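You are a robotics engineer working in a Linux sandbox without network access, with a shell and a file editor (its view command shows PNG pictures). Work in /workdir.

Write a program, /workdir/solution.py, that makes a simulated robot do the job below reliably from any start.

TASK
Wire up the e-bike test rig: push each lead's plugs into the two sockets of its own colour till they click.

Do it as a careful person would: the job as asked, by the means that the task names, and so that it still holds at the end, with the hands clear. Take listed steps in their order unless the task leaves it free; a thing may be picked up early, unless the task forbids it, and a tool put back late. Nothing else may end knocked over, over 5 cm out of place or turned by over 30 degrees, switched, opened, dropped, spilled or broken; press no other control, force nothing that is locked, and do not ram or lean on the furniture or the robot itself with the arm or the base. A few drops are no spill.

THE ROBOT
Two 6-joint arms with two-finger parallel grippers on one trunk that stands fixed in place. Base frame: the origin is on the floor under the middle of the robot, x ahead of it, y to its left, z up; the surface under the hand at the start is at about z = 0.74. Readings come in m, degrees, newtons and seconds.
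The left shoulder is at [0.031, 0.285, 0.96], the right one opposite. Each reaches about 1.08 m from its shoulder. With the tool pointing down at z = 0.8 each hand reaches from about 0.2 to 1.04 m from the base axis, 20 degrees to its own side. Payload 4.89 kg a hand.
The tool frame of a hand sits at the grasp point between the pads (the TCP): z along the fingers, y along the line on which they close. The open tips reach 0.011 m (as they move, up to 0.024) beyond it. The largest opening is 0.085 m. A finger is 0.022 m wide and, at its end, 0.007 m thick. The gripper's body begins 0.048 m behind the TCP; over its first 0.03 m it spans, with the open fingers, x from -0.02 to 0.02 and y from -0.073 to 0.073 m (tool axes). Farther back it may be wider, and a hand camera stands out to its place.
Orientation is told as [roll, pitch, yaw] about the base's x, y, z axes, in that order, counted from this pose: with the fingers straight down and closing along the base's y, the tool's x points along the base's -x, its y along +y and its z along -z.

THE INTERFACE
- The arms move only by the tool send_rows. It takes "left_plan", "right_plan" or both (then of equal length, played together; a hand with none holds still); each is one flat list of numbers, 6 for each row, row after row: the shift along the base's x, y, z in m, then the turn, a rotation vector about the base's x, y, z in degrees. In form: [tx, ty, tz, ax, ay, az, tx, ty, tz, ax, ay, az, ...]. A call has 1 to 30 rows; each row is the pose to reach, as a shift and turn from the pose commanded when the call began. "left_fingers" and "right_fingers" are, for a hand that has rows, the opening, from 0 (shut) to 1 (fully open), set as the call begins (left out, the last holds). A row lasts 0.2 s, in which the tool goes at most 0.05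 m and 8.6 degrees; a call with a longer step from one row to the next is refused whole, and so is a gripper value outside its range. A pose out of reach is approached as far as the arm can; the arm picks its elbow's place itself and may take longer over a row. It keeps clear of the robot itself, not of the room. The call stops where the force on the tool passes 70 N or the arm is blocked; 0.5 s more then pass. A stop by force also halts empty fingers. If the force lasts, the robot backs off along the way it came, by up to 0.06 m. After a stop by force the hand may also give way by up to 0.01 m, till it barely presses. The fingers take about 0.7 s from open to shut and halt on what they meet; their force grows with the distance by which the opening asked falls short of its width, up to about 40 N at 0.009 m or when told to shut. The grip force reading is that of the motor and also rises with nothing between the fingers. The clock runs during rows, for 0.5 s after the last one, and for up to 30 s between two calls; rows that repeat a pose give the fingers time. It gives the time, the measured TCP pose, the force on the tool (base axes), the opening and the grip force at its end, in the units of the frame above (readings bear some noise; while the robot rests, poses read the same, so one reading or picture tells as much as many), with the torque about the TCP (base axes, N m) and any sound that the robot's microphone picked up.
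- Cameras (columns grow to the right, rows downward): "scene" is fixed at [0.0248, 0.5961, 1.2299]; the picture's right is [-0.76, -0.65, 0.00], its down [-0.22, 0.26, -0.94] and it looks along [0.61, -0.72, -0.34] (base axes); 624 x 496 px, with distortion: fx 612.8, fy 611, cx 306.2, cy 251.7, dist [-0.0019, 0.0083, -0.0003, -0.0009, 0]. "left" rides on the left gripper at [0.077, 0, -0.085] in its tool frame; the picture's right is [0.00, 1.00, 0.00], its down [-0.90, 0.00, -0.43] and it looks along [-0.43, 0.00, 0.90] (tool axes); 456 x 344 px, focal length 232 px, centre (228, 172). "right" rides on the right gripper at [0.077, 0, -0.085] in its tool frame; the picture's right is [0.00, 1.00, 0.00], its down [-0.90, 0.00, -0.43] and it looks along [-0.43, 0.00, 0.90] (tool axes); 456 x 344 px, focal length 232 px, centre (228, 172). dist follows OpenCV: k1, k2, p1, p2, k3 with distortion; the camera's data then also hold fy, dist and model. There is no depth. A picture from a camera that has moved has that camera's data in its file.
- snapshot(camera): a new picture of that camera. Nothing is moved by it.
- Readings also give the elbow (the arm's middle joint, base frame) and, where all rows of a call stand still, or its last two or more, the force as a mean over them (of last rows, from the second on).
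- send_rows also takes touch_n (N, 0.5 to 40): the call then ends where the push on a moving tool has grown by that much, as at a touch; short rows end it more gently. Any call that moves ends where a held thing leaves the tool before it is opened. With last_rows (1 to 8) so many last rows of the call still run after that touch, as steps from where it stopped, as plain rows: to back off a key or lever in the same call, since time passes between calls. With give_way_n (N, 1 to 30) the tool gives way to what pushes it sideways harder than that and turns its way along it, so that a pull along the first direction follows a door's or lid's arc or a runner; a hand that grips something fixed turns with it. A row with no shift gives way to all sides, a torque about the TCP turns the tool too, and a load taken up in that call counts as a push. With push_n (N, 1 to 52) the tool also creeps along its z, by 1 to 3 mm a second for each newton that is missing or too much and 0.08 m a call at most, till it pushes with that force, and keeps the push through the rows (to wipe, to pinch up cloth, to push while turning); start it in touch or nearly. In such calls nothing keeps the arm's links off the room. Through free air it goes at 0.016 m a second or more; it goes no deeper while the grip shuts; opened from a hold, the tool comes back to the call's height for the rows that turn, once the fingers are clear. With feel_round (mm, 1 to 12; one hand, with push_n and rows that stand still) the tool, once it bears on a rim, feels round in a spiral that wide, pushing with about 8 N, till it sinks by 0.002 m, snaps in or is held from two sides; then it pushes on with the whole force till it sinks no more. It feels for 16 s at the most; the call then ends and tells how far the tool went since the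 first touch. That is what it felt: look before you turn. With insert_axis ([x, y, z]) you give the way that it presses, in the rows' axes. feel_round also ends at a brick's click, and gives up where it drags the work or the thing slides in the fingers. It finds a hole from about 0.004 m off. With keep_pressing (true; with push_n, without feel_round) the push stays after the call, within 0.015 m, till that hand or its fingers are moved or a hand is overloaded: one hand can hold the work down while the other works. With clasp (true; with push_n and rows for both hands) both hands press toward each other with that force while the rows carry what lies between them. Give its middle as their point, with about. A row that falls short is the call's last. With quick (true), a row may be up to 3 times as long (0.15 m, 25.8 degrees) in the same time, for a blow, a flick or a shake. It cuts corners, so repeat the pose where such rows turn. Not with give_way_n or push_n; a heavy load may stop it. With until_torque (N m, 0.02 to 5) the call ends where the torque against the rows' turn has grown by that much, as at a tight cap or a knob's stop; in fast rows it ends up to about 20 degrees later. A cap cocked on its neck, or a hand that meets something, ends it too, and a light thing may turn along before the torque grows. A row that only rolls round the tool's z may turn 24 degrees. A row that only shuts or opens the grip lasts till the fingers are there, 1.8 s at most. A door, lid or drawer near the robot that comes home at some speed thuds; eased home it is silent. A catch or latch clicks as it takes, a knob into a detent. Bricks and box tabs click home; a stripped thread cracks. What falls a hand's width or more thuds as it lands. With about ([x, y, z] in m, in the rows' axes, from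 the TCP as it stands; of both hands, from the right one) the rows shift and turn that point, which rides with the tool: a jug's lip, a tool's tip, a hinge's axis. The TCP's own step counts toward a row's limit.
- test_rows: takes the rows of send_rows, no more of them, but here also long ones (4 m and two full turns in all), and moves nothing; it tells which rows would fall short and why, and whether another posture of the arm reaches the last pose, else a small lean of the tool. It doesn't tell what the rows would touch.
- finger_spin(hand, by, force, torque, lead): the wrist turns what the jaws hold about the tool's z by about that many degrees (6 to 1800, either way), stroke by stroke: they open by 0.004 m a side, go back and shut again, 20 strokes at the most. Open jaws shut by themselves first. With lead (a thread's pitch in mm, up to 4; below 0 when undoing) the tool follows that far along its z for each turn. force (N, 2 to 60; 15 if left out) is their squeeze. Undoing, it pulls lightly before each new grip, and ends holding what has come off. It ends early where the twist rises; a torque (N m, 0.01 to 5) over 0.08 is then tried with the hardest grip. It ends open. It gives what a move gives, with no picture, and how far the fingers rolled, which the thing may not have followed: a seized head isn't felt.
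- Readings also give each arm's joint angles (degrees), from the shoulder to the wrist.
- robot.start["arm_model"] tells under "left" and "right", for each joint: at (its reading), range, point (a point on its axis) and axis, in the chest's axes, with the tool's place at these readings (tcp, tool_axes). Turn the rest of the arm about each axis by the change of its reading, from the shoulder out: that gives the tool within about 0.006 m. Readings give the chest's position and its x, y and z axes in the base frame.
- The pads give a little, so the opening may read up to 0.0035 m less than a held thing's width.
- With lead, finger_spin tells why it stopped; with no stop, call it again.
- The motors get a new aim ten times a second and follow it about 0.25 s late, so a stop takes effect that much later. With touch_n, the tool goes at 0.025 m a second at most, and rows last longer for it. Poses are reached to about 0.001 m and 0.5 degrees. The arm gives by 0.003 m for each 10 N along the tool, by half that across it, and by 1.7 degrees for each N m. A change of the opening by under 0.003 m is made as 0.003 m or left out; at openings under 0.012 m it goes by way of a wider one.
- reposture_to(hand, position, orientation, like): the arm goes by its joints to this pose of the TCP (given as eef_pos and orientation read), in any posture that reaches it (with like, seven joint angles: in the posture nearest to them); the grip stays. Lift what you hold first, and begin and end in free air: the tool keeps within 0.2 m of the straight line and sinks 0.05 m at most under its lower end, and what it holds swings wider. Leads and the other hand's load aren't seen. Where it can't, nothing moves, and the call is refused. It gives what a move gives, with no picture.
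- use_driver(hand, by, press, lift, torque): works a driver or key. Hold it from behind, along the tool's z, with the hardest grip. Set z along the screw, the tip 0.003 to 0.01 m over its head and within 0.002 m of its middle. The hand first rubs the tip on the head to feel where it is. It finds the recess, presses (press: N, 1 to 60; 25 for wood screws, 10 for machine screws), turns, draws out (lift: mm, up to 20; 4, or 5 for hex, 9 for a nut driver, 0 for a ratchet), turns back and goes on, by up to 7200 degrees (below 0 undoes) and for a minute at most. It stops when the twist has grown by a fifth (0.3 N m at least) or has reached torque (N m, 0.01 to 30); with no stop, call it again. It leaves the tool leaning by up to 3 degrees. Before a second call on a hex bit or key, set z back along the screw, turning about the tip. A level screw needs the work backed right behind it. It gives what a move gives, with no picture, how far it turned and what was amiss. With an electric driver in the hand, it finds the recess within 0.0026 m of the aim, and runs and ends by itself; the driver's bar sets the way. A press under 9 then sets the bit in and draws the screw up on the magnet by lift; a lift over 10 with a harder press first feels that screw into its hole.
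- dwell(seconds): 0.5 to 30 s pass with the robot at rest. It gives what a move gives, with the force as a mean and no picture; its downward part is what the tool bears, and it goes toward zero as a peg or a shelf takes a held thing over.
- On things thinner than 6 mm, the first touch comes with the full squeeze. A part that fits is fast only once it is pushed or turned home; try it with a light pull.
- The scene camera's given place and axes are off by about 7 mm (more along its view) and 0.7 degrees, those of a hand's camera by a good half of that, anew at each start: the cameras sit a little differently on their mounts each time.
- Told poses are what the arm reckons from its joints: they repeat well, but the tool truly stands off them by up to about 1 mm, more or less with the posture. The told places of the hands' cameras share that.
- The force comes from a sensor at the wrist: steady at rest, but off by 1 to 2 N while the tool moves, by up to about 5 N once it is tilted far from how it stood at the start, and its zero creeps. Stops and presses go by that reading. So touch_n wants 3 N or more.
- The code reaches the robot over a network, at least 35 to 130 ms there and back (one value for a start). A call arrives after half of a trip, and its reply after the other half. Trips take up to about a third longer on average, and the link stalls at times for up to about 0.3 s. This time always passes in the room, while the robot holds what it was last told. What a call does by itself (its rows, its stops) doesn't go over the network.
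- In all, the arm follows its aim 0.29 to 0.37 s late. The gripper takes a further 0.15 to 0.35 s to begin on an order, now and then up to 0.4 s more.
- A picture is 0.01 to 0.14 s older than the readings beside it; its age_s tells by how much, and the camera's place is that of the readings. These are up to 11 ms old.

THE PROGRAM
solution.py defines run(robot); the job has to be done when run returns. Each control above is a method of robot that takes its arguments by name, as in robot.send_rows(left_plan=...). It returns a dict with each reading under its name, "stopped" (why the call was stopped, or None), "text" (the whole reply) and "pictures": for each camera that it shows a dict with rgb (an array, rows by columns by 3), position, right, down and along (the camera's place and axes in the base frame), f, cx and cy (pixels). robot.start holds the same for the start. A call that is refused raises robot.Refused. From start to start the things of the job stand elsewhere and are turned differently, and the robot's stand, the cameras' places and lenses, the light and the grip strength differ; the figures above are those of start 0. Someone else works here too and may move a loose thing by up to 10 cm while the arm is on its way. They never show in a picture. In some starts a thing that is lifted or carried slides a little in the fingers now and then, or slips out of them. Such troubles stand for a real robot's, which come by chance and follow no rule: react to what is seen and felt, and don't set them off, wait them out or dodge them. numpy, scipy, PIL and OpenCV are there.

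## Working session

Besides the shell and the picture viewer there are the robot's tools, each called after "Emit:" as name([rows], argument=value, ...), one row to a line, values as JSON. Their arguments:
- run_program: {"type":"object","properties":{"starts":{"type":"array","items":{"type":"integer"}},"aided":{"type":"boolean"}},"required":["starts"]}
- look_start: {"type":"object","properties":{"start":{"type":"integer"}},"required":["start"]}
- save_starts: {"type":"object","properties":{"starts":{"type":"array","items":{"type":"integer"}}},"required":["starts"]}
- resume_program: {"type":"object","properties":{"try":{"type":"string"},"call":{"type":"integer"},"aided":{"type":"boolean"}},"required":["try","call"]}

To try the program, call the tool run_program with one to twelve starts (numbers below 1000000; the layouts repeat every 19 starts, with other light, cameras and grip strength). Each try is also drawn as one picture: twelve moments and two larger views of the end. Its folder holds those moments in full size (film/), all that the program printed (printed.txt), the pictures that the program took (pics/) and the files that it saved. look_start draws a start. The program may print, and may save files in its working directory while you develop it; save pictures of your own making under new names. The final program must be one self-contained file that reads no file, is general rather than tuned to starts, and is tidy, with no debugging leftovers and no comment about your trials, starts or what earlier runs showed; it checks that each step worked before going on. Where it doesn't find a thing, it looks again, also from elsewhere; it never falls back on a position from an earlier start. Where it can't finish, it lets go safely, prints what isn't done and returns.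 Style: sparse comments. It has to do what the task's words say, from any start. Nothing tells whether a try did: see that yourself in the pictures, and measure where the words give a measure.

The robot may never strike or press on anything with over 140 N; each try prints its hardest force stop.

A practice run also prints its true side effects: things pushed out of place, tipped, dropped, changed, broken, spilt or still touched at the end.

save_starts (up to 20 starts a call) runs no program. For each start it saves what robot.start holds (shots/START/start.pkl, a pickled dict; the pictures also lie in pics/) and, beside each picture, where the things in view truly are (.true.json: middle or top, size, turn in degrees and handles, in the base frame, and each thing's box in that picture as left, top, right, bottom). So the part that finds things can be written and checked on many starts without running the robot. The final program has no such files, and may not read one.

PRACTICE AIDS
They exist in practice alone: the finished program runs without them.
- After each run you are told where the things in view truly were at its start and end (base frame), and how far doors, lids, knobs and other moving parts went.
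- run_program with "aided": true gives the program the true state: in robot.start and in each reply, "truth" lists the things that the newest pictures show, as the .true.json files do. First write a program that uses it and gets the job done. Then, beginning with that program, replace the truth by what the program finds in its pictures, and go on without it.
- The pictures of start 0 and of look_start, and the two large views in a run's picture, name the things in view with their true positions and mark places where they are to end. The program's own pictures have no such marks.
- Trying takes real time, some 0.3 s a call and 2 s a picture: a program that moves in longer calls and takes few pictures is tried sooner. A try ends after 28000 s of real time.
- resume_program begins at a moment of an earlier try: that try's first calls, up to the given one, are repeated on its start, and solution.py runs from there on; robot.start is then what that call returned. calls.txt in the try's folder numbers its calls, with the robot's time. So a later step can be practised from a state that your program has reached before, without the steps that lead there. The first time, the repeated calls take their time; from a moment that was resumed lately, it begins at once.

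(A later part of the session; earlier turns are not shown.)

```bash
cd /workdir/dev; mkdir -p v5; cp p_*.py v5/; cat build.py; python build.py final; wc -l ../solution.py; sed -n 1,330p ../solution.py
```

```text
import sys,os
os.chdir('/workdir/dev')
parts=['p_base','p_ring','p_plug','p_hand','p_plan','p_job']
src=''.join(open(p+'.py').read() for p in parts)
final='final' in sys.argv
if final: src=''.join(l for l in src.splitlines(True) if not l.rstrip().endswith('#dbg'))
else: src+=open('p_dbg.py').read()
for extra in sys.argv[1:]:
    if extra.endswith('.py'): src+=open(extra).read()
compile(src,'solution.py','exec')
open('/workdir/solution.py','w').write(src)
if not final: open('/workdir/dev/sol.py','w').write(src)
print(len(src.splitlines()),'lines')
1418 lines
1418 ../solution.py
import copy
import functools
import itertools
from collections import Counter

import cv2
import numpy as np
from scipy.optimize import least_squares
from scipy.spatial import cKDTree
from scipy.spatial.distance import cdist
from scipy.spatial.transform import Rotation

UP = np.array([0.0, 0.0, 1.0])
COLOURS = ["red", "purple", "blue", "green", "white", "yellow"]
HUES = {"red": (358, 14), "purple": (268, 22), "blue": (216, 18), "green": (135, 35), "yellow": (51, 9)}

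# Places along the rig's face, from the controller's middle: (on the controller, on the part's own box).
SOCKETS = {"red": (0.080, 0.290), "purple": (0.048, 0.220), "blue": (0.016, -0.150),
           "green": (-0.016, 0.150), "white": (-0.048, -0.220), "yellow": (-0.080, -0.290)}
BENCH_Z = 0.74
SOCKET_HEIGHT = 0.040
RING_OUTER, RING_INNER = 0.0135, 0.0072


def unit(angle):
    return np.array([np.cos(angle), np.sin(angle), 0.0])


def wrap(angle):
    return (angle + np.pi) % (2 * np.pi) - np.pi


def turned(vector, angle):
    return Rotation.from_rotvec(angle * UP).apply(vector)


class View:
    """A picture with its camera; mount is a correction (shift, turn) in the camera's own axes."""

    def __init__(self, picture, mount=np.zeros(6)):
        self.picture = picture
        self.rgb = np.asarray(picture["rgb"])
        told = np.column_stack([picture["right"], picture["down"], picture["along"]])
        self.position = np.asarray(picture["position"]) + told @ mount[:3]
        self.axes = told @ Rotation.from_rotvec(mount[3:]).as_matrix()
        self.focal = np.array([picture["f"], picture.get("fy", picture["f"])])
        self.centre = np.array([picture["cx"], picture["cy"]]) - 0.5
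        self.dist = picture.get("dist")

    def project(self, points):
        local = (points - self.position) @ self.axes
        xy = local[..., :2] / np.maximum(local[..., 2:], 1e-3)
        if self.dist is not None:
            k1, k2, p1, p2, k3 = self.dist
            x, y = xy[..., 0], xy[..., 1]
            r2 = np.minimum(x * x + y * y, 2.0)
            gain = 1 + r2 * (k1 + r2 * (k2 + r2 * k3))
            xy = np.stack([x * gain + 2 * p1 * x * y + p2 * (r2 + 2 * x * x),
                           y * gain + 2 * p2 * x * y + p1 * (r2 + 2 * y * y)], -1)
        return xy * self.focal + self.centre

    def sample(self, image, points):
        return sample(image, self.project(points))


def sample(image, pixels):
    """The image's values at pixels (column, row), 0 outside it."""
    grid = np.clip(pixels, -9, 9999).astype(np.float32).reshape(-1, 2)
    rows = np.resize(grid, (len(grid) // 256 + 1, 256, 2))
    values = cv2.remap(image, rows, None, cv2.INTER_LINEAR).reshape((-1,) + image.shape[2:])
    return values[:len(grid)].reshape(pixels.shape[:-1] + image.shape[2:])


class Rig:
    """The rig's frame: s along the sockets' face, d out of it, h above the bench."""

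    def __init__(self, x, y, yaw, bench=BENCH_Z):
        self.yaw, self.bench = yaw, bench
        self.origin = np.array([x, y, bench])
        self.axes = np.array([unit(yaw), unit(yaw + np.pi / 2), UP])
        self.inward = yaw - np.pi / 2

    def at(self, s, d, h):
        return self.origin + np.stack(np.broadcast_arrays(s, d, h), -1) @ self.axes

    def local(self, points):
        return (points - self.origin) @ self.axes.T


def hue_maps(rgb):
    hue, saturation, value = cv2.split(cv2.cvtColor(rgb.astype(np.float32) / 255, cv2.COLOR_RGB2HSV))
    maps = {}
    for colour, (middle, spread) in HUES.items():
        off = (hue - middle + 180) % 360 - 180
        floor = 0.5 if colour == "yellow" else 0.2
        maps[colour] = (np.exp(-0.5 * (off / spread) ** 2) * np.clip((saturation - floor) / 0.2, 0, 1)
                        * np.clip((value - 0.08) / 0.1, 0, 1)).astype(np.float32)
    return maps


def search_rig(view):
    """The rig's pose that lays its row of coloured rings best over the picture, and how well it fits."""
    maps = hue_maps(view.rgb)
    step = 0.004
    xs, ys = np.arange(0.0, 1.3, step), np.arange(-0.7, 0.7, step)
    grid = np.stack(np.broadcast_arrays(xs[None], ys[:, None], BENCH_Z + SOCKET_HEIGHT), -1)
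    best = (0.0, None)
    for sector in np.radians(np.arange(-45, 106, 30)):
        on = [0.0103 * (np.cos(a) * unit(sector) + np.sin(a) * UP) for a in np.arange(8) * np.pi / 4]
        off = [0.019 * UP, -0.019 * UP, 0 * UP]
        pixels = [view.project(grid + offset) for offset in on + off]
        rings = {}
        for colour, image in maps.items():
            values = np.array([sample(image, p) for p in pixels])
            ring = np.clip(values[:8].mean(0) - values[8:].mean(0), 0, 1)
            rings[colour] = cv2.GaussianBlur(cv2.dilate(ring, np.ones((3, 3))), (0, 0), 0.8)
        for yaw in sector + np.radians(np.arange(-15, 15, 0.75)):
            total = 0
            for colour, ring in rings.items():
                for s in SOCKETS[colour]:
                    shift = np.column_stack([np.eye(2), -s * unit(yaw)[:2] / step])
                    total = total + cv2.warpAffine(ring, shift, ring.shape[::-1])
            row, column = np.unravel_index(total.argmax(), total.shape)
            if total[row, column] / 10 > best[0]:
                best = (total[row, column] / 10, Rig(xs[column], ys[row], yaw))
    return best


def peak(scores):
    """Column and row of a map's highest point, to a fraction of a cell."""
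    row, column = np.unravel_index(scores[1:-1, 1:-1].argmax(), np.subtract(scores.shape, 2))
    patch = scores[row:row + 3, column:column + 3]
    fine = [np.clip((a - c) / min(2 * (a - 2 * b + c), -1e-9), -1, 1) for a, b, c in (patch[1], patch[:, 1])]
    return column + 1 + fine[0], row + 1 + fine[1]


def find_ring(view, rig, s, reach):
    """The pixel of the middle of the ring near s, or None where no whole ring shows."""
    cell, half = 0.0004, 42
    span = half + int(reach / cell)
    ticks = np.arange(-span, span + 1) * cell
    pixels = view.project(rig.at(s + ticks[None], 0, SOCKET_HEIGHT + ticks[:, None]))
    height, width = view.rgb.shape[:2]
    if not np.all((pixels[span, span] > 12) & (pixels[span, span] < (width - 12, height - 12))):
        return None
    patch = sample(view.rgb.astype(np.float32), pixels)
    radius = np.hypot(*np.mgrid[-half:half + 1, -half:half + 1]) * cell
    edges = sum(sign * (radius - r) / 0.001 * np.exp(-0.5 * ((radius - r) / 0.001) ** 2) / radius.clip(0.001)
                for sign, r in ((1, RING_INNER), (-1, RING_OUTER)))
    edges = (edges - edges.mean()).astype(np.float32)
    scores = np.sqrt(sum(cv2.matchTemplate(patch[..., k], edges, cv2.TM_CCORR) ** 2 for k in range(3)))
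    offset = (np.array(peak(scores)) - (span - half)) * cell
    middle = rig.at(s + offset[0], 0, SOCKET_HEIGHT + offset[1])
    angles = np.arange(16) * np.pi / 8
    spokes = np.outer(np.cos(angles), rig.axes[0]) + np.outer(np.sin(angles), UP)
    on, off = (view.sample(view.rgb, middle + r * spokes).astype(float) for r in (0.011, 0.0158))
    contrast = np.median(on - off, axis=0)
    share = (on - off) @ contrast / max(contrast @ contrast, 1.0)
    if np.linalg.norm(contrast) < 12 or share.min() < 0.4 or share.max() > 2.0:
        return None
    return view.project(middle)


def calibrate(pictures, rig):
    """Rig pose, socket places and the hand camera's mounting error that best explain the rings seen."""
    nominal = np.array([s for colour in COLOURS for s in SOCKETS[colour]])
    state = np.r_[rig.origin, rig.yaw, np.zeros(6 + len(nominal))]
    spread = np.r_[0.003, 0.003, 0.006, [0.006] * 3, [0.001] * len(nominal)]

    def unpack(x):
        return Rig(x[0], x[1], x[3], x[2]), x[4:10], nominal + x[10:]

    def misfit(x):
        rig, mount, places = unpack(x)
        rings = rig.at(places, 0, SOCKET_HEIGHT)
        expected = np.array([View(picture, mount).project(rings) for picture in pictures])
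        return np.r_[(expected - seen)[found].ravel(), 0.5 * x[4:] / spread]

    for reach in (0.013, 0.006, 0.003):
        rig, mount, places = unpack(state)
        seen = np.full((len(pictures), len(places), 2), np.nan)
        for i, picture in enumerate(pictures):
            view = View(picture, mount)
            for j, s in enumerate(places):
                pixel = find_ring(view, rig, s, reach)
                if pixel is not None:
                    seen[i, j] = pixel
        found = np.isfinite(seen[..., 0])
        if found.sum() < 12:
            return None
        fit = least_squares(misfit, state, loss="soft_l1", f_scale=0.7, x_scale=0.003)
        state = fit.x
    return unpack(state)


# A plug's outline: radius at places along its axis, counted from its middle towards the pin.
OUTLINE_T = np.array([-0.0245, -0.013, -0.0105, 0.016])
OUTLINE_R = np.array([0.0032, 0.0049, 0.0063, 0.0061])
PLUG_RADIUS, PLUG_FRONT, PIN_TIP, CABLE_RADIUS = 0.0063, 0.016, 0.0245, 0.0023

# Log ratios red/green and blue/green of each lead, relative to those of the bench.
TINTS = {"red": (0.88, 0.17), "purple": (0.2, 0.95), "blue": (-0.55, 0.8),
         "green": (-0.9, -0.24), "white": (-0.12, 0.26), "yellow": (0.0, -0.75)}

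CELL = 0.0015
MAP_S, MAP_D = np.meshgrid(np.arange(-0.42, 0.45, CELL), np.arange(0.006, 0.28, CELL))


def tint_maps(rgb, bench, window, shade):
    """For each lead colour, how much of each pixel it covers.

    window is a patch wider than a plug; shade tells how much darker than the bench (log) the white lead may be.
    """
    ratio = np.log((rgb.astype(np.float32) + 12) / (np.asarray(bench, np.float32) + 12))
    light = ratio[..., 1]
    a, b = ratio[..., 0] - light, ratio[..., 2] - light
    maps = {}
    for colour, (ta, tb) in TINTS.items():
        size = ta * ta + tb * tb
        along, across = (a * ta + b * tb) / size, np.abs(a * tb - b * ta) / size
        aligned = np.clip((0.6 * along + 0.03 / size ** 0.5 - across) / (0.25 * np.abs(along) + 1e-3), 0, 1)
        maps[colour] = np.clip(1.25 * along - 0.1, 0, 1) * aligned
    strength = np.hypot(a, b)
    maps["white"] *= np.clip((light + shade) / 0.25, 0, 1) * np.clip((0.6 - strength) / 0.15, 0, 1)
    maps["blue"] *= np.clip(np.maximum((strength - 0.35) / 0.15, -light / 0.15 * (strength > 0.3)), 0, 1)
    # The yellow lead tinges its own shadow on the wood; it ends where its glow has halved.
    glow = np.exp(light) * (1 - np.exp(b)) * (maps["yellow"] > 0.02)
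    brightest = np.maximum(cv2.dilate(cv2.blur(glow, (3, 3)), np.ones((9, 9))), 0.2)
    maps["yellow"] = np.minimum(maps["yellow"], np.clip((glow / brightest - 0.12) / 0.66, 0, 1))
    # Its lit side is as pale as the wood, but less red.
    lit = np.min([(-a - 0.05) / 0.05, (a + 0.25) / 0.05, (light - 0.03) / 0.06, (0.07 - b) / 0.06], axis=0).clip(0)
    maps["yellow"] = np.minimum(maps["yellow"] + lit * (cv2.dilate(maps["yellow"], window) > 0.5), 1)
    halo = cv2.dilate(np.maximum(maps["blue"], maps["purple"]), np.ones((3, 3)))
    maps["white"] *= np.clip(1.5 - 2 * halo, 0, 1)
    return maps


class Look:
    """A hand camera's picture, of use beyond and between the fingertips, with the leads' colours picked out."""

    def __init__(self, view, rig, fingertips, shade):
        self.view = view
        self.tips = view.project(fingertips)
        pixels = view.project(rig.at(*np.meshgrid(np.arange(-0.32, 0.4, 0.004), np.arange(0.02, 0.22, 0.004)), 0))
        bench = sample(view.rgb, pixels)[self.shows(pixels)]
        self.pixel_size = (view.position[2] - rig.bench) / view.focal[0]
        window = np.ones([2 * int(0.013 / self.pixel_size) + 1] * 2)
        wood = np.median(bench if len(bench) > 50 else view.rgb[0], axis=0)
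        self.tints = tint_maps(view.rgb, wood, window, shade)
        # Sheen and floor are as pale as the white lead, but wider.
        narrow = cv2.morphologyEx(self.tints["white"], cv2.MORPH_TOPHAT, window)
        self.masks = {colour: (narrow if colour == "white" else tint) > 0.4 for colour, tint in self.tints.items()}

    def shows(self, pixels):
        u, v = pixels[..., 0], pixels[..., 1]
        height, width = self.view.rgb.shape[:2]
        (left, right), row = np.sort(self.tips[:, 0]), self.tips[:, 1].min()
        gap = (np.abs(u - (left + right) / 2) < 0.42 * (right - left)) & (v < 0.8 * height)
        return (u > 1) & (u < width - 2) & (v > 1) & ((v < row - 2) | gap)

    def silhouette(self, balls, margin):
        """Where balls (x, y, z, radius) show in the picture, with a margin in pixels."""
        view, mask = self.view, np.zeros(self.view.rgb.shape[:2], np.uint8)
        sizes = balls[:, 3] * view.focal[0] / np.maximum((balls[:, :3] - view.position) @ view.axes[:, 2], 0.02)
        for pixel, size in zip(view.project(balls[:, :3]).clip(-999, 9999).round().astype(int), sizes):
            cv2.circle(mask, pixel.tolist(), int(size + margin), 1, -1)
        return mask > 0

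    def without(self, colour, balls):
        """The same look with things of this colour that are accounted for taken as hiding what lies behind them."""
        look, known = copy.copy(self), self.silhouette(balls, 0.5)
        look.tints = {**self.tints, colour: self.tints[colour] * ~known}
        look.masks = {**self.masks, "known": self.masks.get("known", False) | known}
        return look

    def others(self, colour):
        masks = [mask for other, mask in self.masks.items() if other != colour]
        return cv2.dilate(np.any(masks, axis=0).astype(np.float32), np.ones((3, 3)))


class Plug:
    def __init__(self, colour, pose, score):
        self.colour, self.pose, self.score = colour, np.array(pose, float), score
        self.centre, self.heading, self.pitch = self.pose[:3], self.pose[3], self.pose[4]


def plug_axes(poses):
    heading, pitch = poses[..., 3], poses[..., 4]
    return np.stack([np.cos(heading) * np.cos(pitch), np.sin(heading) * np.cos(pitch), np.sin(pitch)], -1)


def outline(poses, eye, grow):
    """Points on the silhouettes of plugs (x, y, z, heading, pitch) as seen from eye, grown outward."""
    centre, axis = poses[:, None, :3], plug_axes(poses)[:, None]
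    sight = centre - eye
    side = np.cross(axis, sight)
    side /= np.linalg.norm(side, axis=-1, keepdims=True)
    rim = np.cross(axis, side)
    rim *= -np.sign((rim * sight).sum(-1, keepdims=True) * (axis * sight).sum(-1, keepdims=True))
    t = np.arange(-0.023, 0.015, 0.002)[:, None]
    radius = np.interp(t, OUTLINE_T, OUTLINE_R) + grow
    arc = np.radians(np.linspace(35, 145, 10))[:, None]
    front = (PLUG_FRONT + grow) * axis + (OUTLINE_R[-1] + 0.5 * grow) * (np.cos(arc) * side + np.sin(arc) * rim)
    return centre + np.concatenate([t * axis + radius * side, t * axis - radius * side, front], axis=1)


def outline_steps(look, colour, poses, margin):
    inner, outer = (look.view.project(outline(poses, look.view.position, g)) for g in (-margin, margin))
    shown = look.shows(outer)
    return (sample(look.tints[colour], inner) - sample(look.tints[colour], outer)) * shown, inner, shown


def likeness(looks, colour, pose):
    """How well a plug at this pose shows in the looks, leaving out what other leads hide."""
    found = expected = 0.0
    for look in looks:
        steps, inner, shown = outline_steps(look, colour, pose[None], 0.002)
        found += steps.mean()
        expected += np.maximum(shown * (1 - sample(look.others(colour), inner)), steps).mean()
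    return float(found / max(expected, 0.5 * min(len(looks), 2)))


def climb(score, start, steps, rounds):
    """Pattern search for the highest score, on ever finer grids."""
    best = np.array(start, float)
    moves = np.array(list(itertools.product(*[(-1, 0, 1) if step else (0,) for step in steps]))) * steps
    for level in range(rounds):
        for _ in range(6):
            trials = best + moves * 0.5 ** level
            choice = trials[score(trials, level).argmax()]
```

```bash
cd /workdir/dev; sed -n 330,640p ../solution.py
```

```text
            choice = trials[score(trials, level).argmax()]
            if np.allclose(choice, best, atol=1e-7, rtol=0):
                break
            best = choice
    return best


def fit_plug(looks, plug, bench):
    """The plug's pose that best fits its outline in the looks."""
    looks = [look for look in looks if look.shows(look.view.project(plug.centre))]
    if not looks:
        return Plug(plug.colour, plug.pose, 0.0)

    def score(poses, level):
        margin = 0.0025 if level < 2 else 0.0013
        fit = sum(outline_steps(look, plug.colour, poses, margin)[0].mean(-1) for look in looks) / len(looks)
        return fit - 4.0 * np.abs(poses[:, 2] - bench - PLUG_RADIUS).clip(0, 0.015) - 0.2 * np.abs(poses[:, 4])

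    stereo = len(looks) > 1
    pose = climb(score, plug.pose, np.array([0.002, 0.002, 0.002 * stereo, 0.08, 0.08 * stereo]), 4)
    return Plug(plug.colour, pose, likeness(looks, plug.colour, pose))


def tail_offset(look, colour, centre, axis, side):
    """How far beside and how far above its expected place the tail of a held plug shows."""
    t = np.arange(-0.029, -0.006, 0.001)
    radius = np.interp(t, np.r_[OUTLINE_T[0] - 0.001, OUTLINE_T], np.r_[CABLE_RADIUS, OUTLINE_R])
    offsets = np.array(list(itertools.product(np.arange(-14, 15) * 0.00025, np.arange(-14, 15) * 0.001)))
    middle = centre + (offsets @ [side, np.cross(axis, side)])[:, None] + np.outer(t, axis)
    inner, outer = (sum(look.view.sample(look.tints[colour], middle + np.outer(radius + grow, way))
                        for way in (side, -side)) for grow in (-0.0009, 0.0007))
    return offsets[((inner - outer).mean(-1) - 6 * np.abs(offsets[:, 1])).argmax()]


def nose_offset(look, colour, centre, axis, side):
    """How far above its expected place the front edge of a held plug shows; 0 if no edge stands out."""
    up, offsets, arc = np.cross(axis, side), np.arange(-14, 15) * 0.0005, np.radians(np.arange(50, 131, 10))[:, None]
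    rim = centre + OUTLINE_R[-1] * (np.cos(arc) * side + np.sin(arc) * up) + offsets[:, None, None] * up
    inner, outer = (look.view.sample(look.tints[colour], rim + (PLUG_FRONT + grow) * axis).mean(-1)
                    for grow in (-0.0012, 0.0012))
    return offsets[(inner - outer).argmax()] if (inner - outer).max() > 0.3 else 0.0


def plug_template(angle):
    y, x = np.mgrid[-22:23, -22:23] * CELL
    t, side = x * np.cos(angle) + y * np.sin(angle), np.abs(y * np.cos(angle) - x * np.sin(angle))
    radius = np.interp(t, OUTLINE_T, OUTLINE_R)
    inside = (t > -0.030) & (t < PLUG_FRONT - 0.001) & (side < radius - 0.001)
    flanks = (t > -0.026) & (t < PLUG_FRONT + 0.003) & (side > radius + 0.002) & (side < radius + 0.006)
    ahead = (t > PIN_TIP - 0.002) & (t < 0.031) & (side < 0.007)
    return (inside / inside.sum() - 0.7 * flanks / flanks.sum() - 0.4 * ahead / ahead.sum()).astype(np.float32)


ANGLES = np.radians(np.arange(0, 360, 10))
TEMPLATES = [plug_template(angle) for angle in ANGLES]


def spot_plugs(looks, rig, colour, height, count):
    """Middles and headings of up to so many shapes like a plug at this height."""
    total = weights = 0
    for look in looks:
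        pixels = look.view.project(rig.at(MAP_S, MAP_D, height))
        tint = sample(look.tints[colour], pixels)
        weight = look.shows(pixels) * np.maximum(1 - 0.9 * sample(look.others(colour), pixels), tint)
        total, weights = total + tint * weight, weights + weight
    image = (total / np.maximum(weights, 0.5)).astype(np.float32)
    scores = np.array([cv2.filter2D(image, -1, shape, borderType=cv2.BORDER_CONSTANT) for shape in TEMPLATES])
    best, spots = scores.max(0), []
    while len(spots) < count and best.max() > 0.35:
        cell = np.unravel_index(best.argmax(), best.shape)
        best[np.hypot(MAP_S - MAP_S[cell], MAP_D - MAP_D[cell]) < 0.012] = 0
        spots.append((rig.at(MAP_S[cell], MAP_D[cell], height), rig.yaw + ANGLES[scores[(..., *cell)].argmax()]))
    return spots


def find_plugs(looks, rig, colour, home):
    """The loose plugs of one colour, on the bench or lying on other leads; home are those that are in."""
    wanted, found = 2 - len(home), []
    rings = np.insert(rig.at(np.array(SOCKETS[colour]), 0, SOCKET_HEIGHT), 3, RING_OUTER, axis=1)
    looks = [look.without(colour, np.concatenate([rings] + [plug_balls(plug.pose) for plug in home])) for look in looks]
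    for height in (PLUG_RADIUS, 0.014, 0.022, 0.032, 0.042, 0.052):
        for centre, heading in spot_plugs(looks, rig, colour, height, wanted + 2):
            found += [fit_plug(looks, Plug(colour, np.r_[centre + shift * unit(turn), turn, 0], 0), rig.bench)
                      for turn, shift in ((heading, 0), (heading + np.pi, -0.006))]
        plugs, rest = [], looks
        for plug in sorted(found, key=lambda plug: -plug.score):
            if (len(plugs) < wanted and lies_loose(rig, plug) and not any(same_plug(other, plug) for other in plugs)
                    and min(plug.score, likeness(rest, colour, plug.pose)) > 0.5):
                plugs.append(plug)
                rest = [look.without(colour, plug_balls(plug.pose)) for look in rest]
        if len(plugs) == wanted and plugs[-1].score > 0.8:
            break
    return plugs


def lies_loose(rig, plug):
    """Whether the plug is neither within the rig nor in line with one of its sockets."""
    s, d, h = rig.local(plug.centre)
    in_line = d < 0.05 and any(np.hypot(s - place, h - SOCKET_HEIGHT) < 0.009 for place in SOCKETS[plug.colour])
    return d > PLUG_FRONT * abs(np.cos(plug.heading - rig.inward)) and not in_line


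def same_plug(a, b):
    offset = b.centre - a.centre
    return abs(offset @ unit(a.heading)) < 0.035 and abs(offset @ unit(a.heading + np.pi / 2)) < 0.009


def plug_balls(pose):
    """A plug as a row of balls (x, y, z, radius), from its tail to its pin."""
    t = np.r_[np.arange(-0.023, 0.014, 0.003), 0.019, 0.022]
    radius = np.where(t > PLUG_FRONT, 0.003, np.interp(t, OUTLINE_T, OUTLINE_R))
    return np.column_stack([pose[:3] + np.outer(t, plug_axes(pose)), radius])


def cable_maps(look, plugs):
    """For each colour: the pixels along its cable's middle, and a map of how likely that middle is elsewhere."""
    covered = {colour: np.zeros(look.view.rgb.shape[:2], bool) for colour in COLOURS}
    for plug in plugs:
        for colour in (plug.colour, "white"):
            covered[colour] |= look.silhouette(plug_balls(plug.pose), 2)
    maps = {}
    for colour in COLOURS:
        free = ~covered[colour]
        soft = cv2.GaussianBlur(look.tints[colour] * free, (0, 0), CABLE_RADIUS / look.pixel_size)
        mask = look.masks[colour] & free
        depth = cv2.distanceTransform(mask.astype(np.uint8), cv2.DIST_L2, 5) + 2 * soft
        ridge = mask & (soft > 0.36) & (depth > cv2.dilate(depth, np.ones((3, 3))) - 0.4)
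        middle = np.argwhere(ridge)[:, ::-1]
        hidden = np.maximum(look.others(colour), covered["white"])
        maps[colour] = middle[look.shows(middle)], np.maximum(np.minimum(soft / 0.65, 1.15), 0.55 * hidden)
    return maps


def find_cables(looks, rig, plugs):
    """For each colour, points along its cable: each from the first look that shows it, as high as the others say."""
    maps = [cable_maps(look, plugs) for look in looks]
    heights = np.arange(CABLE_RADIUS, 0.07, 0.0015)
    cables = {colour: np.empty((0, 3)) for colour in COLOURS}
    for (i, look), colour in itertools.product(enumerate(looks), COLOURS):
        pixels, view = maps[i][colour][0][:1500], look.view
        if len(pixels) < 4:
            continue
        rays = np.column_stack([(pixels - view.centre) / view.focal, np.ones(len(pixels))]) @ view.axes.T
        points = view.position + (rays / rays[:, 2:])[:, None] * (rig.bench + heights - view.position[2])[:, None]
        votes = []
        for other, seen in zip(looks, maps):
            if other is not look:
                at = other.view.project(points)
                votes.append(np.where(other.shows(at), sample(seen[colour][1], at), 0.5))
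        weights = np.exp(-0.5 * (cdist(pixels, pixels) * look.pixel_size / 0.005) ** 2)
        scores = weights @ np.mean(votes, axis=0) / weights.sum(1, keepdims=True)
        level = (scores - 1.5 * heights).argmax(1)
        on_bench = rig.local(points[:, 0])[:, 0] > (-0.335 if colour == "white" else -0.45)
        points, scores = points[np.arange(len(level)), level], scores[np.arange(len(level)), level]
        s, d, h = rig.local(points).T
        keep = on_bench & (scores > 0.45) & (h < 0.062) & (d > np.where(h < 0.012, 0.006, 0.02))
        keep &= (d < 0.3) & (s < 0.45)
        keep &= (cdist(points, points[keep]) < 0.007).sum(1) * look.pixel_size > 0.005
        for earlier in looks[:i]:
            keep &= ~earlier.shows(earlier.view.project(points))
        cables[colour] = np.concatenate([cables[colour], points[keep]])
    return {colour: bridged(points, [plug for plug in plugs if plug.colour == colour])
            for colour, points in cables.items()}


def thinned(points):
    return points[np.unique((points / 0.0015).round(), axis=0, return_index=True)[1]]


def bridged(points, plugs):
    """A cable's points, with the hidden stretches filled in between ends that face each other."""
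    points = thinned(points)
    near = cdist(points[:, :2], points[:, :2]) < 0.008
    ways = (points - near @ points / near.sum(1, keepdims=True))[:, :2]
    last = np.linalg.norm(ways, axis=1) > 0.0028
    ends = np.concatenate([points[last]] + [plug_balls(plug.pose)[:1, :3] for plug in plugs])
    ways = np.concatenate([ways[last]] + [-unit(plug.heading)[None, :2] for plug in plugs])
    spans = (ends - ends[:, None])[..., :2]
    gaps = cdist(ends, ends)
    facing = np.einsum("abk,ak->ab", spans, ways) > 0.8 * gaps * np.linalg.norm(ways, axis=1, keepdims=True)
    gaps = np.where(facing & facing.T, gaps, np.inf)
    links = [np.linspace(end, ends[row.argmin()], 24) for end, row in zip(ends, gaps) if row.min() < 0.045]
    return thinned(np.concatenate([points] + links))


TOOL_DOWN = np.diag([-1.0, 1.0, -1.0])
CAMERA_ON_TOOL = np.array([0.077, 0.0, -0.085])
FULL_OPENING = 0.085
TIP, HALF_FINGER = 0.0238, 0.011
SHOULDER = np.array([0.06, 0.42, 0.96])
LONGEST_STRETCH = 0.811


def tool_axes(heading, lean, roll=0.0):
    """Fingers down, leaning towards the heading (degrees), the camera behind them; rolled about the heading."""
    return Rotation.from_euler("yxz", [-np.radians(lean), np.radians(roll), heading]).as_matrix() @ TOOL_DOWN


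def stretch(position, axes):
    """How far the left arm's wrist must be from its shoulder for this pose of the tool."""
    wrist = position - 0.242 * axes[:, 2] - SHOULDER
    bearing = np.arctan2(wrist[1], wrist[0]) + np.arcsin(min(0.134 / np.hypot(*wrist[:2]), 1))
    link = np.cross(axes[:, 2], unit(bearing + np.pi / 2))
    wrist = wrist - 0.1 * link / np.linalg.norm(link)
    return np.hypot(wrist @ unit(bearing), wrist[2])


def reachable(position, axes):
    wrist = position - 0.242 * axes[:, 2]
    return 0.19 < stretch(position, axes) < LONGEST_STRETCH and np.hypot(*wrist[:2]) > 0.25


def hand_corners(opening):
    """The outermost points of fingers, links, body and camera, in the tool's axes."""
    half = opening / 2
    corners = [(x * sign, y, z) for sign in (1, -1) for x, y, z in (
        (0.011, half + 0.007, TIP), (0.011, half + 0.013, 0.016), (0.015, half + 0.027, -0.02),
        (0.015, max(0.064, half + 0.035), -0.06), (0.027, 0.027, -0.1), (0.027, 0.027, -0.2),
        (0.038, 0, -0.1), (0.038, 0, -0.2), (0, 0.038, -0.1), (0, 0.038, -0.2))]
    corners += [(-0.054, 0.015, -0.085), (-0.054, 0.015, -0.125), (0.085, 0.015, -0.083), (0.099, 0.015, -0.106)]
    return np.array([(x, y * sign, z) for x, y, z in corners for sign in (1, -1)])


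def rig_clearance(rig, position, axes, opening):
    """How far the hand keeps in front of the rig's plinth, face and handlebar."""
    s, d, h = rig.local(position + hand_corners(opening) @ axes.T).T
    front = np.select([h < 0.015, h < 0.085], [0.007, 0.001], -0.014)
    return np.max([d - front, np.abs(s) - 0.37, h - 0.24], axis=0).min()


def between(start, goal, step):
    (position, axes), (goal_position, goal_axes) = start, goal
    turn = Rotation.from_matrix(goal_axes @ axes.T).as_rotvec()
    count = int(max(np.linalg.norm(goal_position - position) / step, np.linalg.norm(turn) / 0.13)) + 1
    return [(position + (goal_position - position) * share, Rotation.from_rotvec(turn * share).as_matrix() @ axes)
            for share in np.arange(1, count + 1) / count]


class Hand:
    """One arm: what it last read, and the pose that it was last told to take (aim)."""

    def __init__(self, robot, side):
        self.robot, self.side = robot, side
        self.read(robot.start)
        self.aim, self.aim_axes = self.position, self.axes

    def read(self, reply):
        angles = reply[self.side + "_orientation"]
        self.axes = Rotation.from_euler("xyz", angles, degrees=True).as_matrix() @ TOOL_DOWN
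        self.position = np.array(reply[self.side + "_eef_pos"])
        self.force = np.array(reply[self.side + "_ft_force"])
        self.width = reply[self.side + "_grip_width"]
        self.heard = str(reply.get("heard") or "")
        self.halted = bool(reply.get("stopped")) or "out of reach" in reply.get("text", "")

    def move(self, *poses, step=0.04, opening=None, rest=0, **options):
        """Go through poses (position, axes or None); False if the arm was stopped or fell short."""
        path = [(self.aim, self.aim_axes)]
        for position, axes in poses:
            path += between(path[-1], (position, path[-1][1] if axes is None else axes), step)
        path = path[1:] + path[-1:] * rest
        if opening is not None:
            options[self.side + "_fingers"] = float(opening / FULL_OPENING)
        while path:
            part, path = path[:30], path[30:]
            plan = [np.r_[p - self.aim, Rotation.from_matrix(r @ self.aim_axes.T).as_rotvec(degrees=True)]
                    for p, r in part]
            self.read(self.robot.send_rows(**{self.side + "_plan": np.ravel(plan).tolist()}, **options))
            if self.halted:
                self.aim, self.aim_axes = self.position, self.axes
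                return False
            self.aim, self.aim_axes = part[-1]
        return True

    def shift(self, by, **options):
        return self.move((self.aim + by, None), **options)

    def settle(self, position, axes, tolerance):
        """In free air, trim the aim till the measured pose is the one wanted."""
        for _ in range(3):
            turn = Rotation.from_matrix(axes @ self.axes.T).magnitude()
            if np.linalg.norm(position - self.position) < tolerance and turn < 0.012:
                break
            self.aim, self.aim_axes = self.position, self.axes
            self.move((position, axes), rest=1)

    def fingertips(self):
        """The inner corners of the fingertips on the camera's side."""
        reach = TIP - 0.0125 * (self.width / FULL_OPENING) ** 2
        return self.position + np.array([(HALF_FINGER, y * self.width, reach) for y in (-0.5, 0.5)]) @ self.axes.T

    def picture(self, camera=None):
        camera = camera or self.side
        return self.robot.snapshot(camera=camera)["pictures"][camera]


ENTRY_HEIGHT, CLEAR_LIFT = 0.069, 0.014
WIDEST_TURN = np.radians(105)
LONGEST_DRAG, TAUT_LENGTH = 0.09, 0.265
BLOCKED, SHUN = 8.0, 4.5

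# The fingers and their links as blocks: half width, thickness beyond the opening, and reach along the tool.
FINGER_BLOCKS = np.array([(0.011, 0.007, TIP), (0.011, 0.013, 0.016), (0.015, 0.027, -0.017), (0.015, 0.05, -0.045)])
# Stances of the fingers: lean, how far they reach below the point, how far back they stand, and a cost.
FIRM_STANCES = [(15, 0.0075, 0, 0), (25, 0.0075, 0, 0.3), (15, 0.0045, 0, 0.5), (15, 0.0075, 0.004, 0.6),
                (35, 0.0075, 0, 0.8), (25, 0.0075, 0.004, 1.2)]
LIGHT_STANCES = [(0, 0.0075, 0, 0), (15, 0.0075, 0, 0.1), (30, 0.0075, 0, 0.4)]
PINCH = (0, 0.0016, 0, 1.0)
# Play between the open fingers and the thing, their offset to one side, their skew against its axis, and a cost.
SPANS = [(0.012, 0, 0, 0), (0.0065, 0, 0, 0.15), (0.0065, 0.0015, 0, 0.4), (0.0065, -0.0015, 0, 0.4),
         (0.0065, 0, 0.4, 1.5), (0.0065, 0, -0.4, 1.5)]
```

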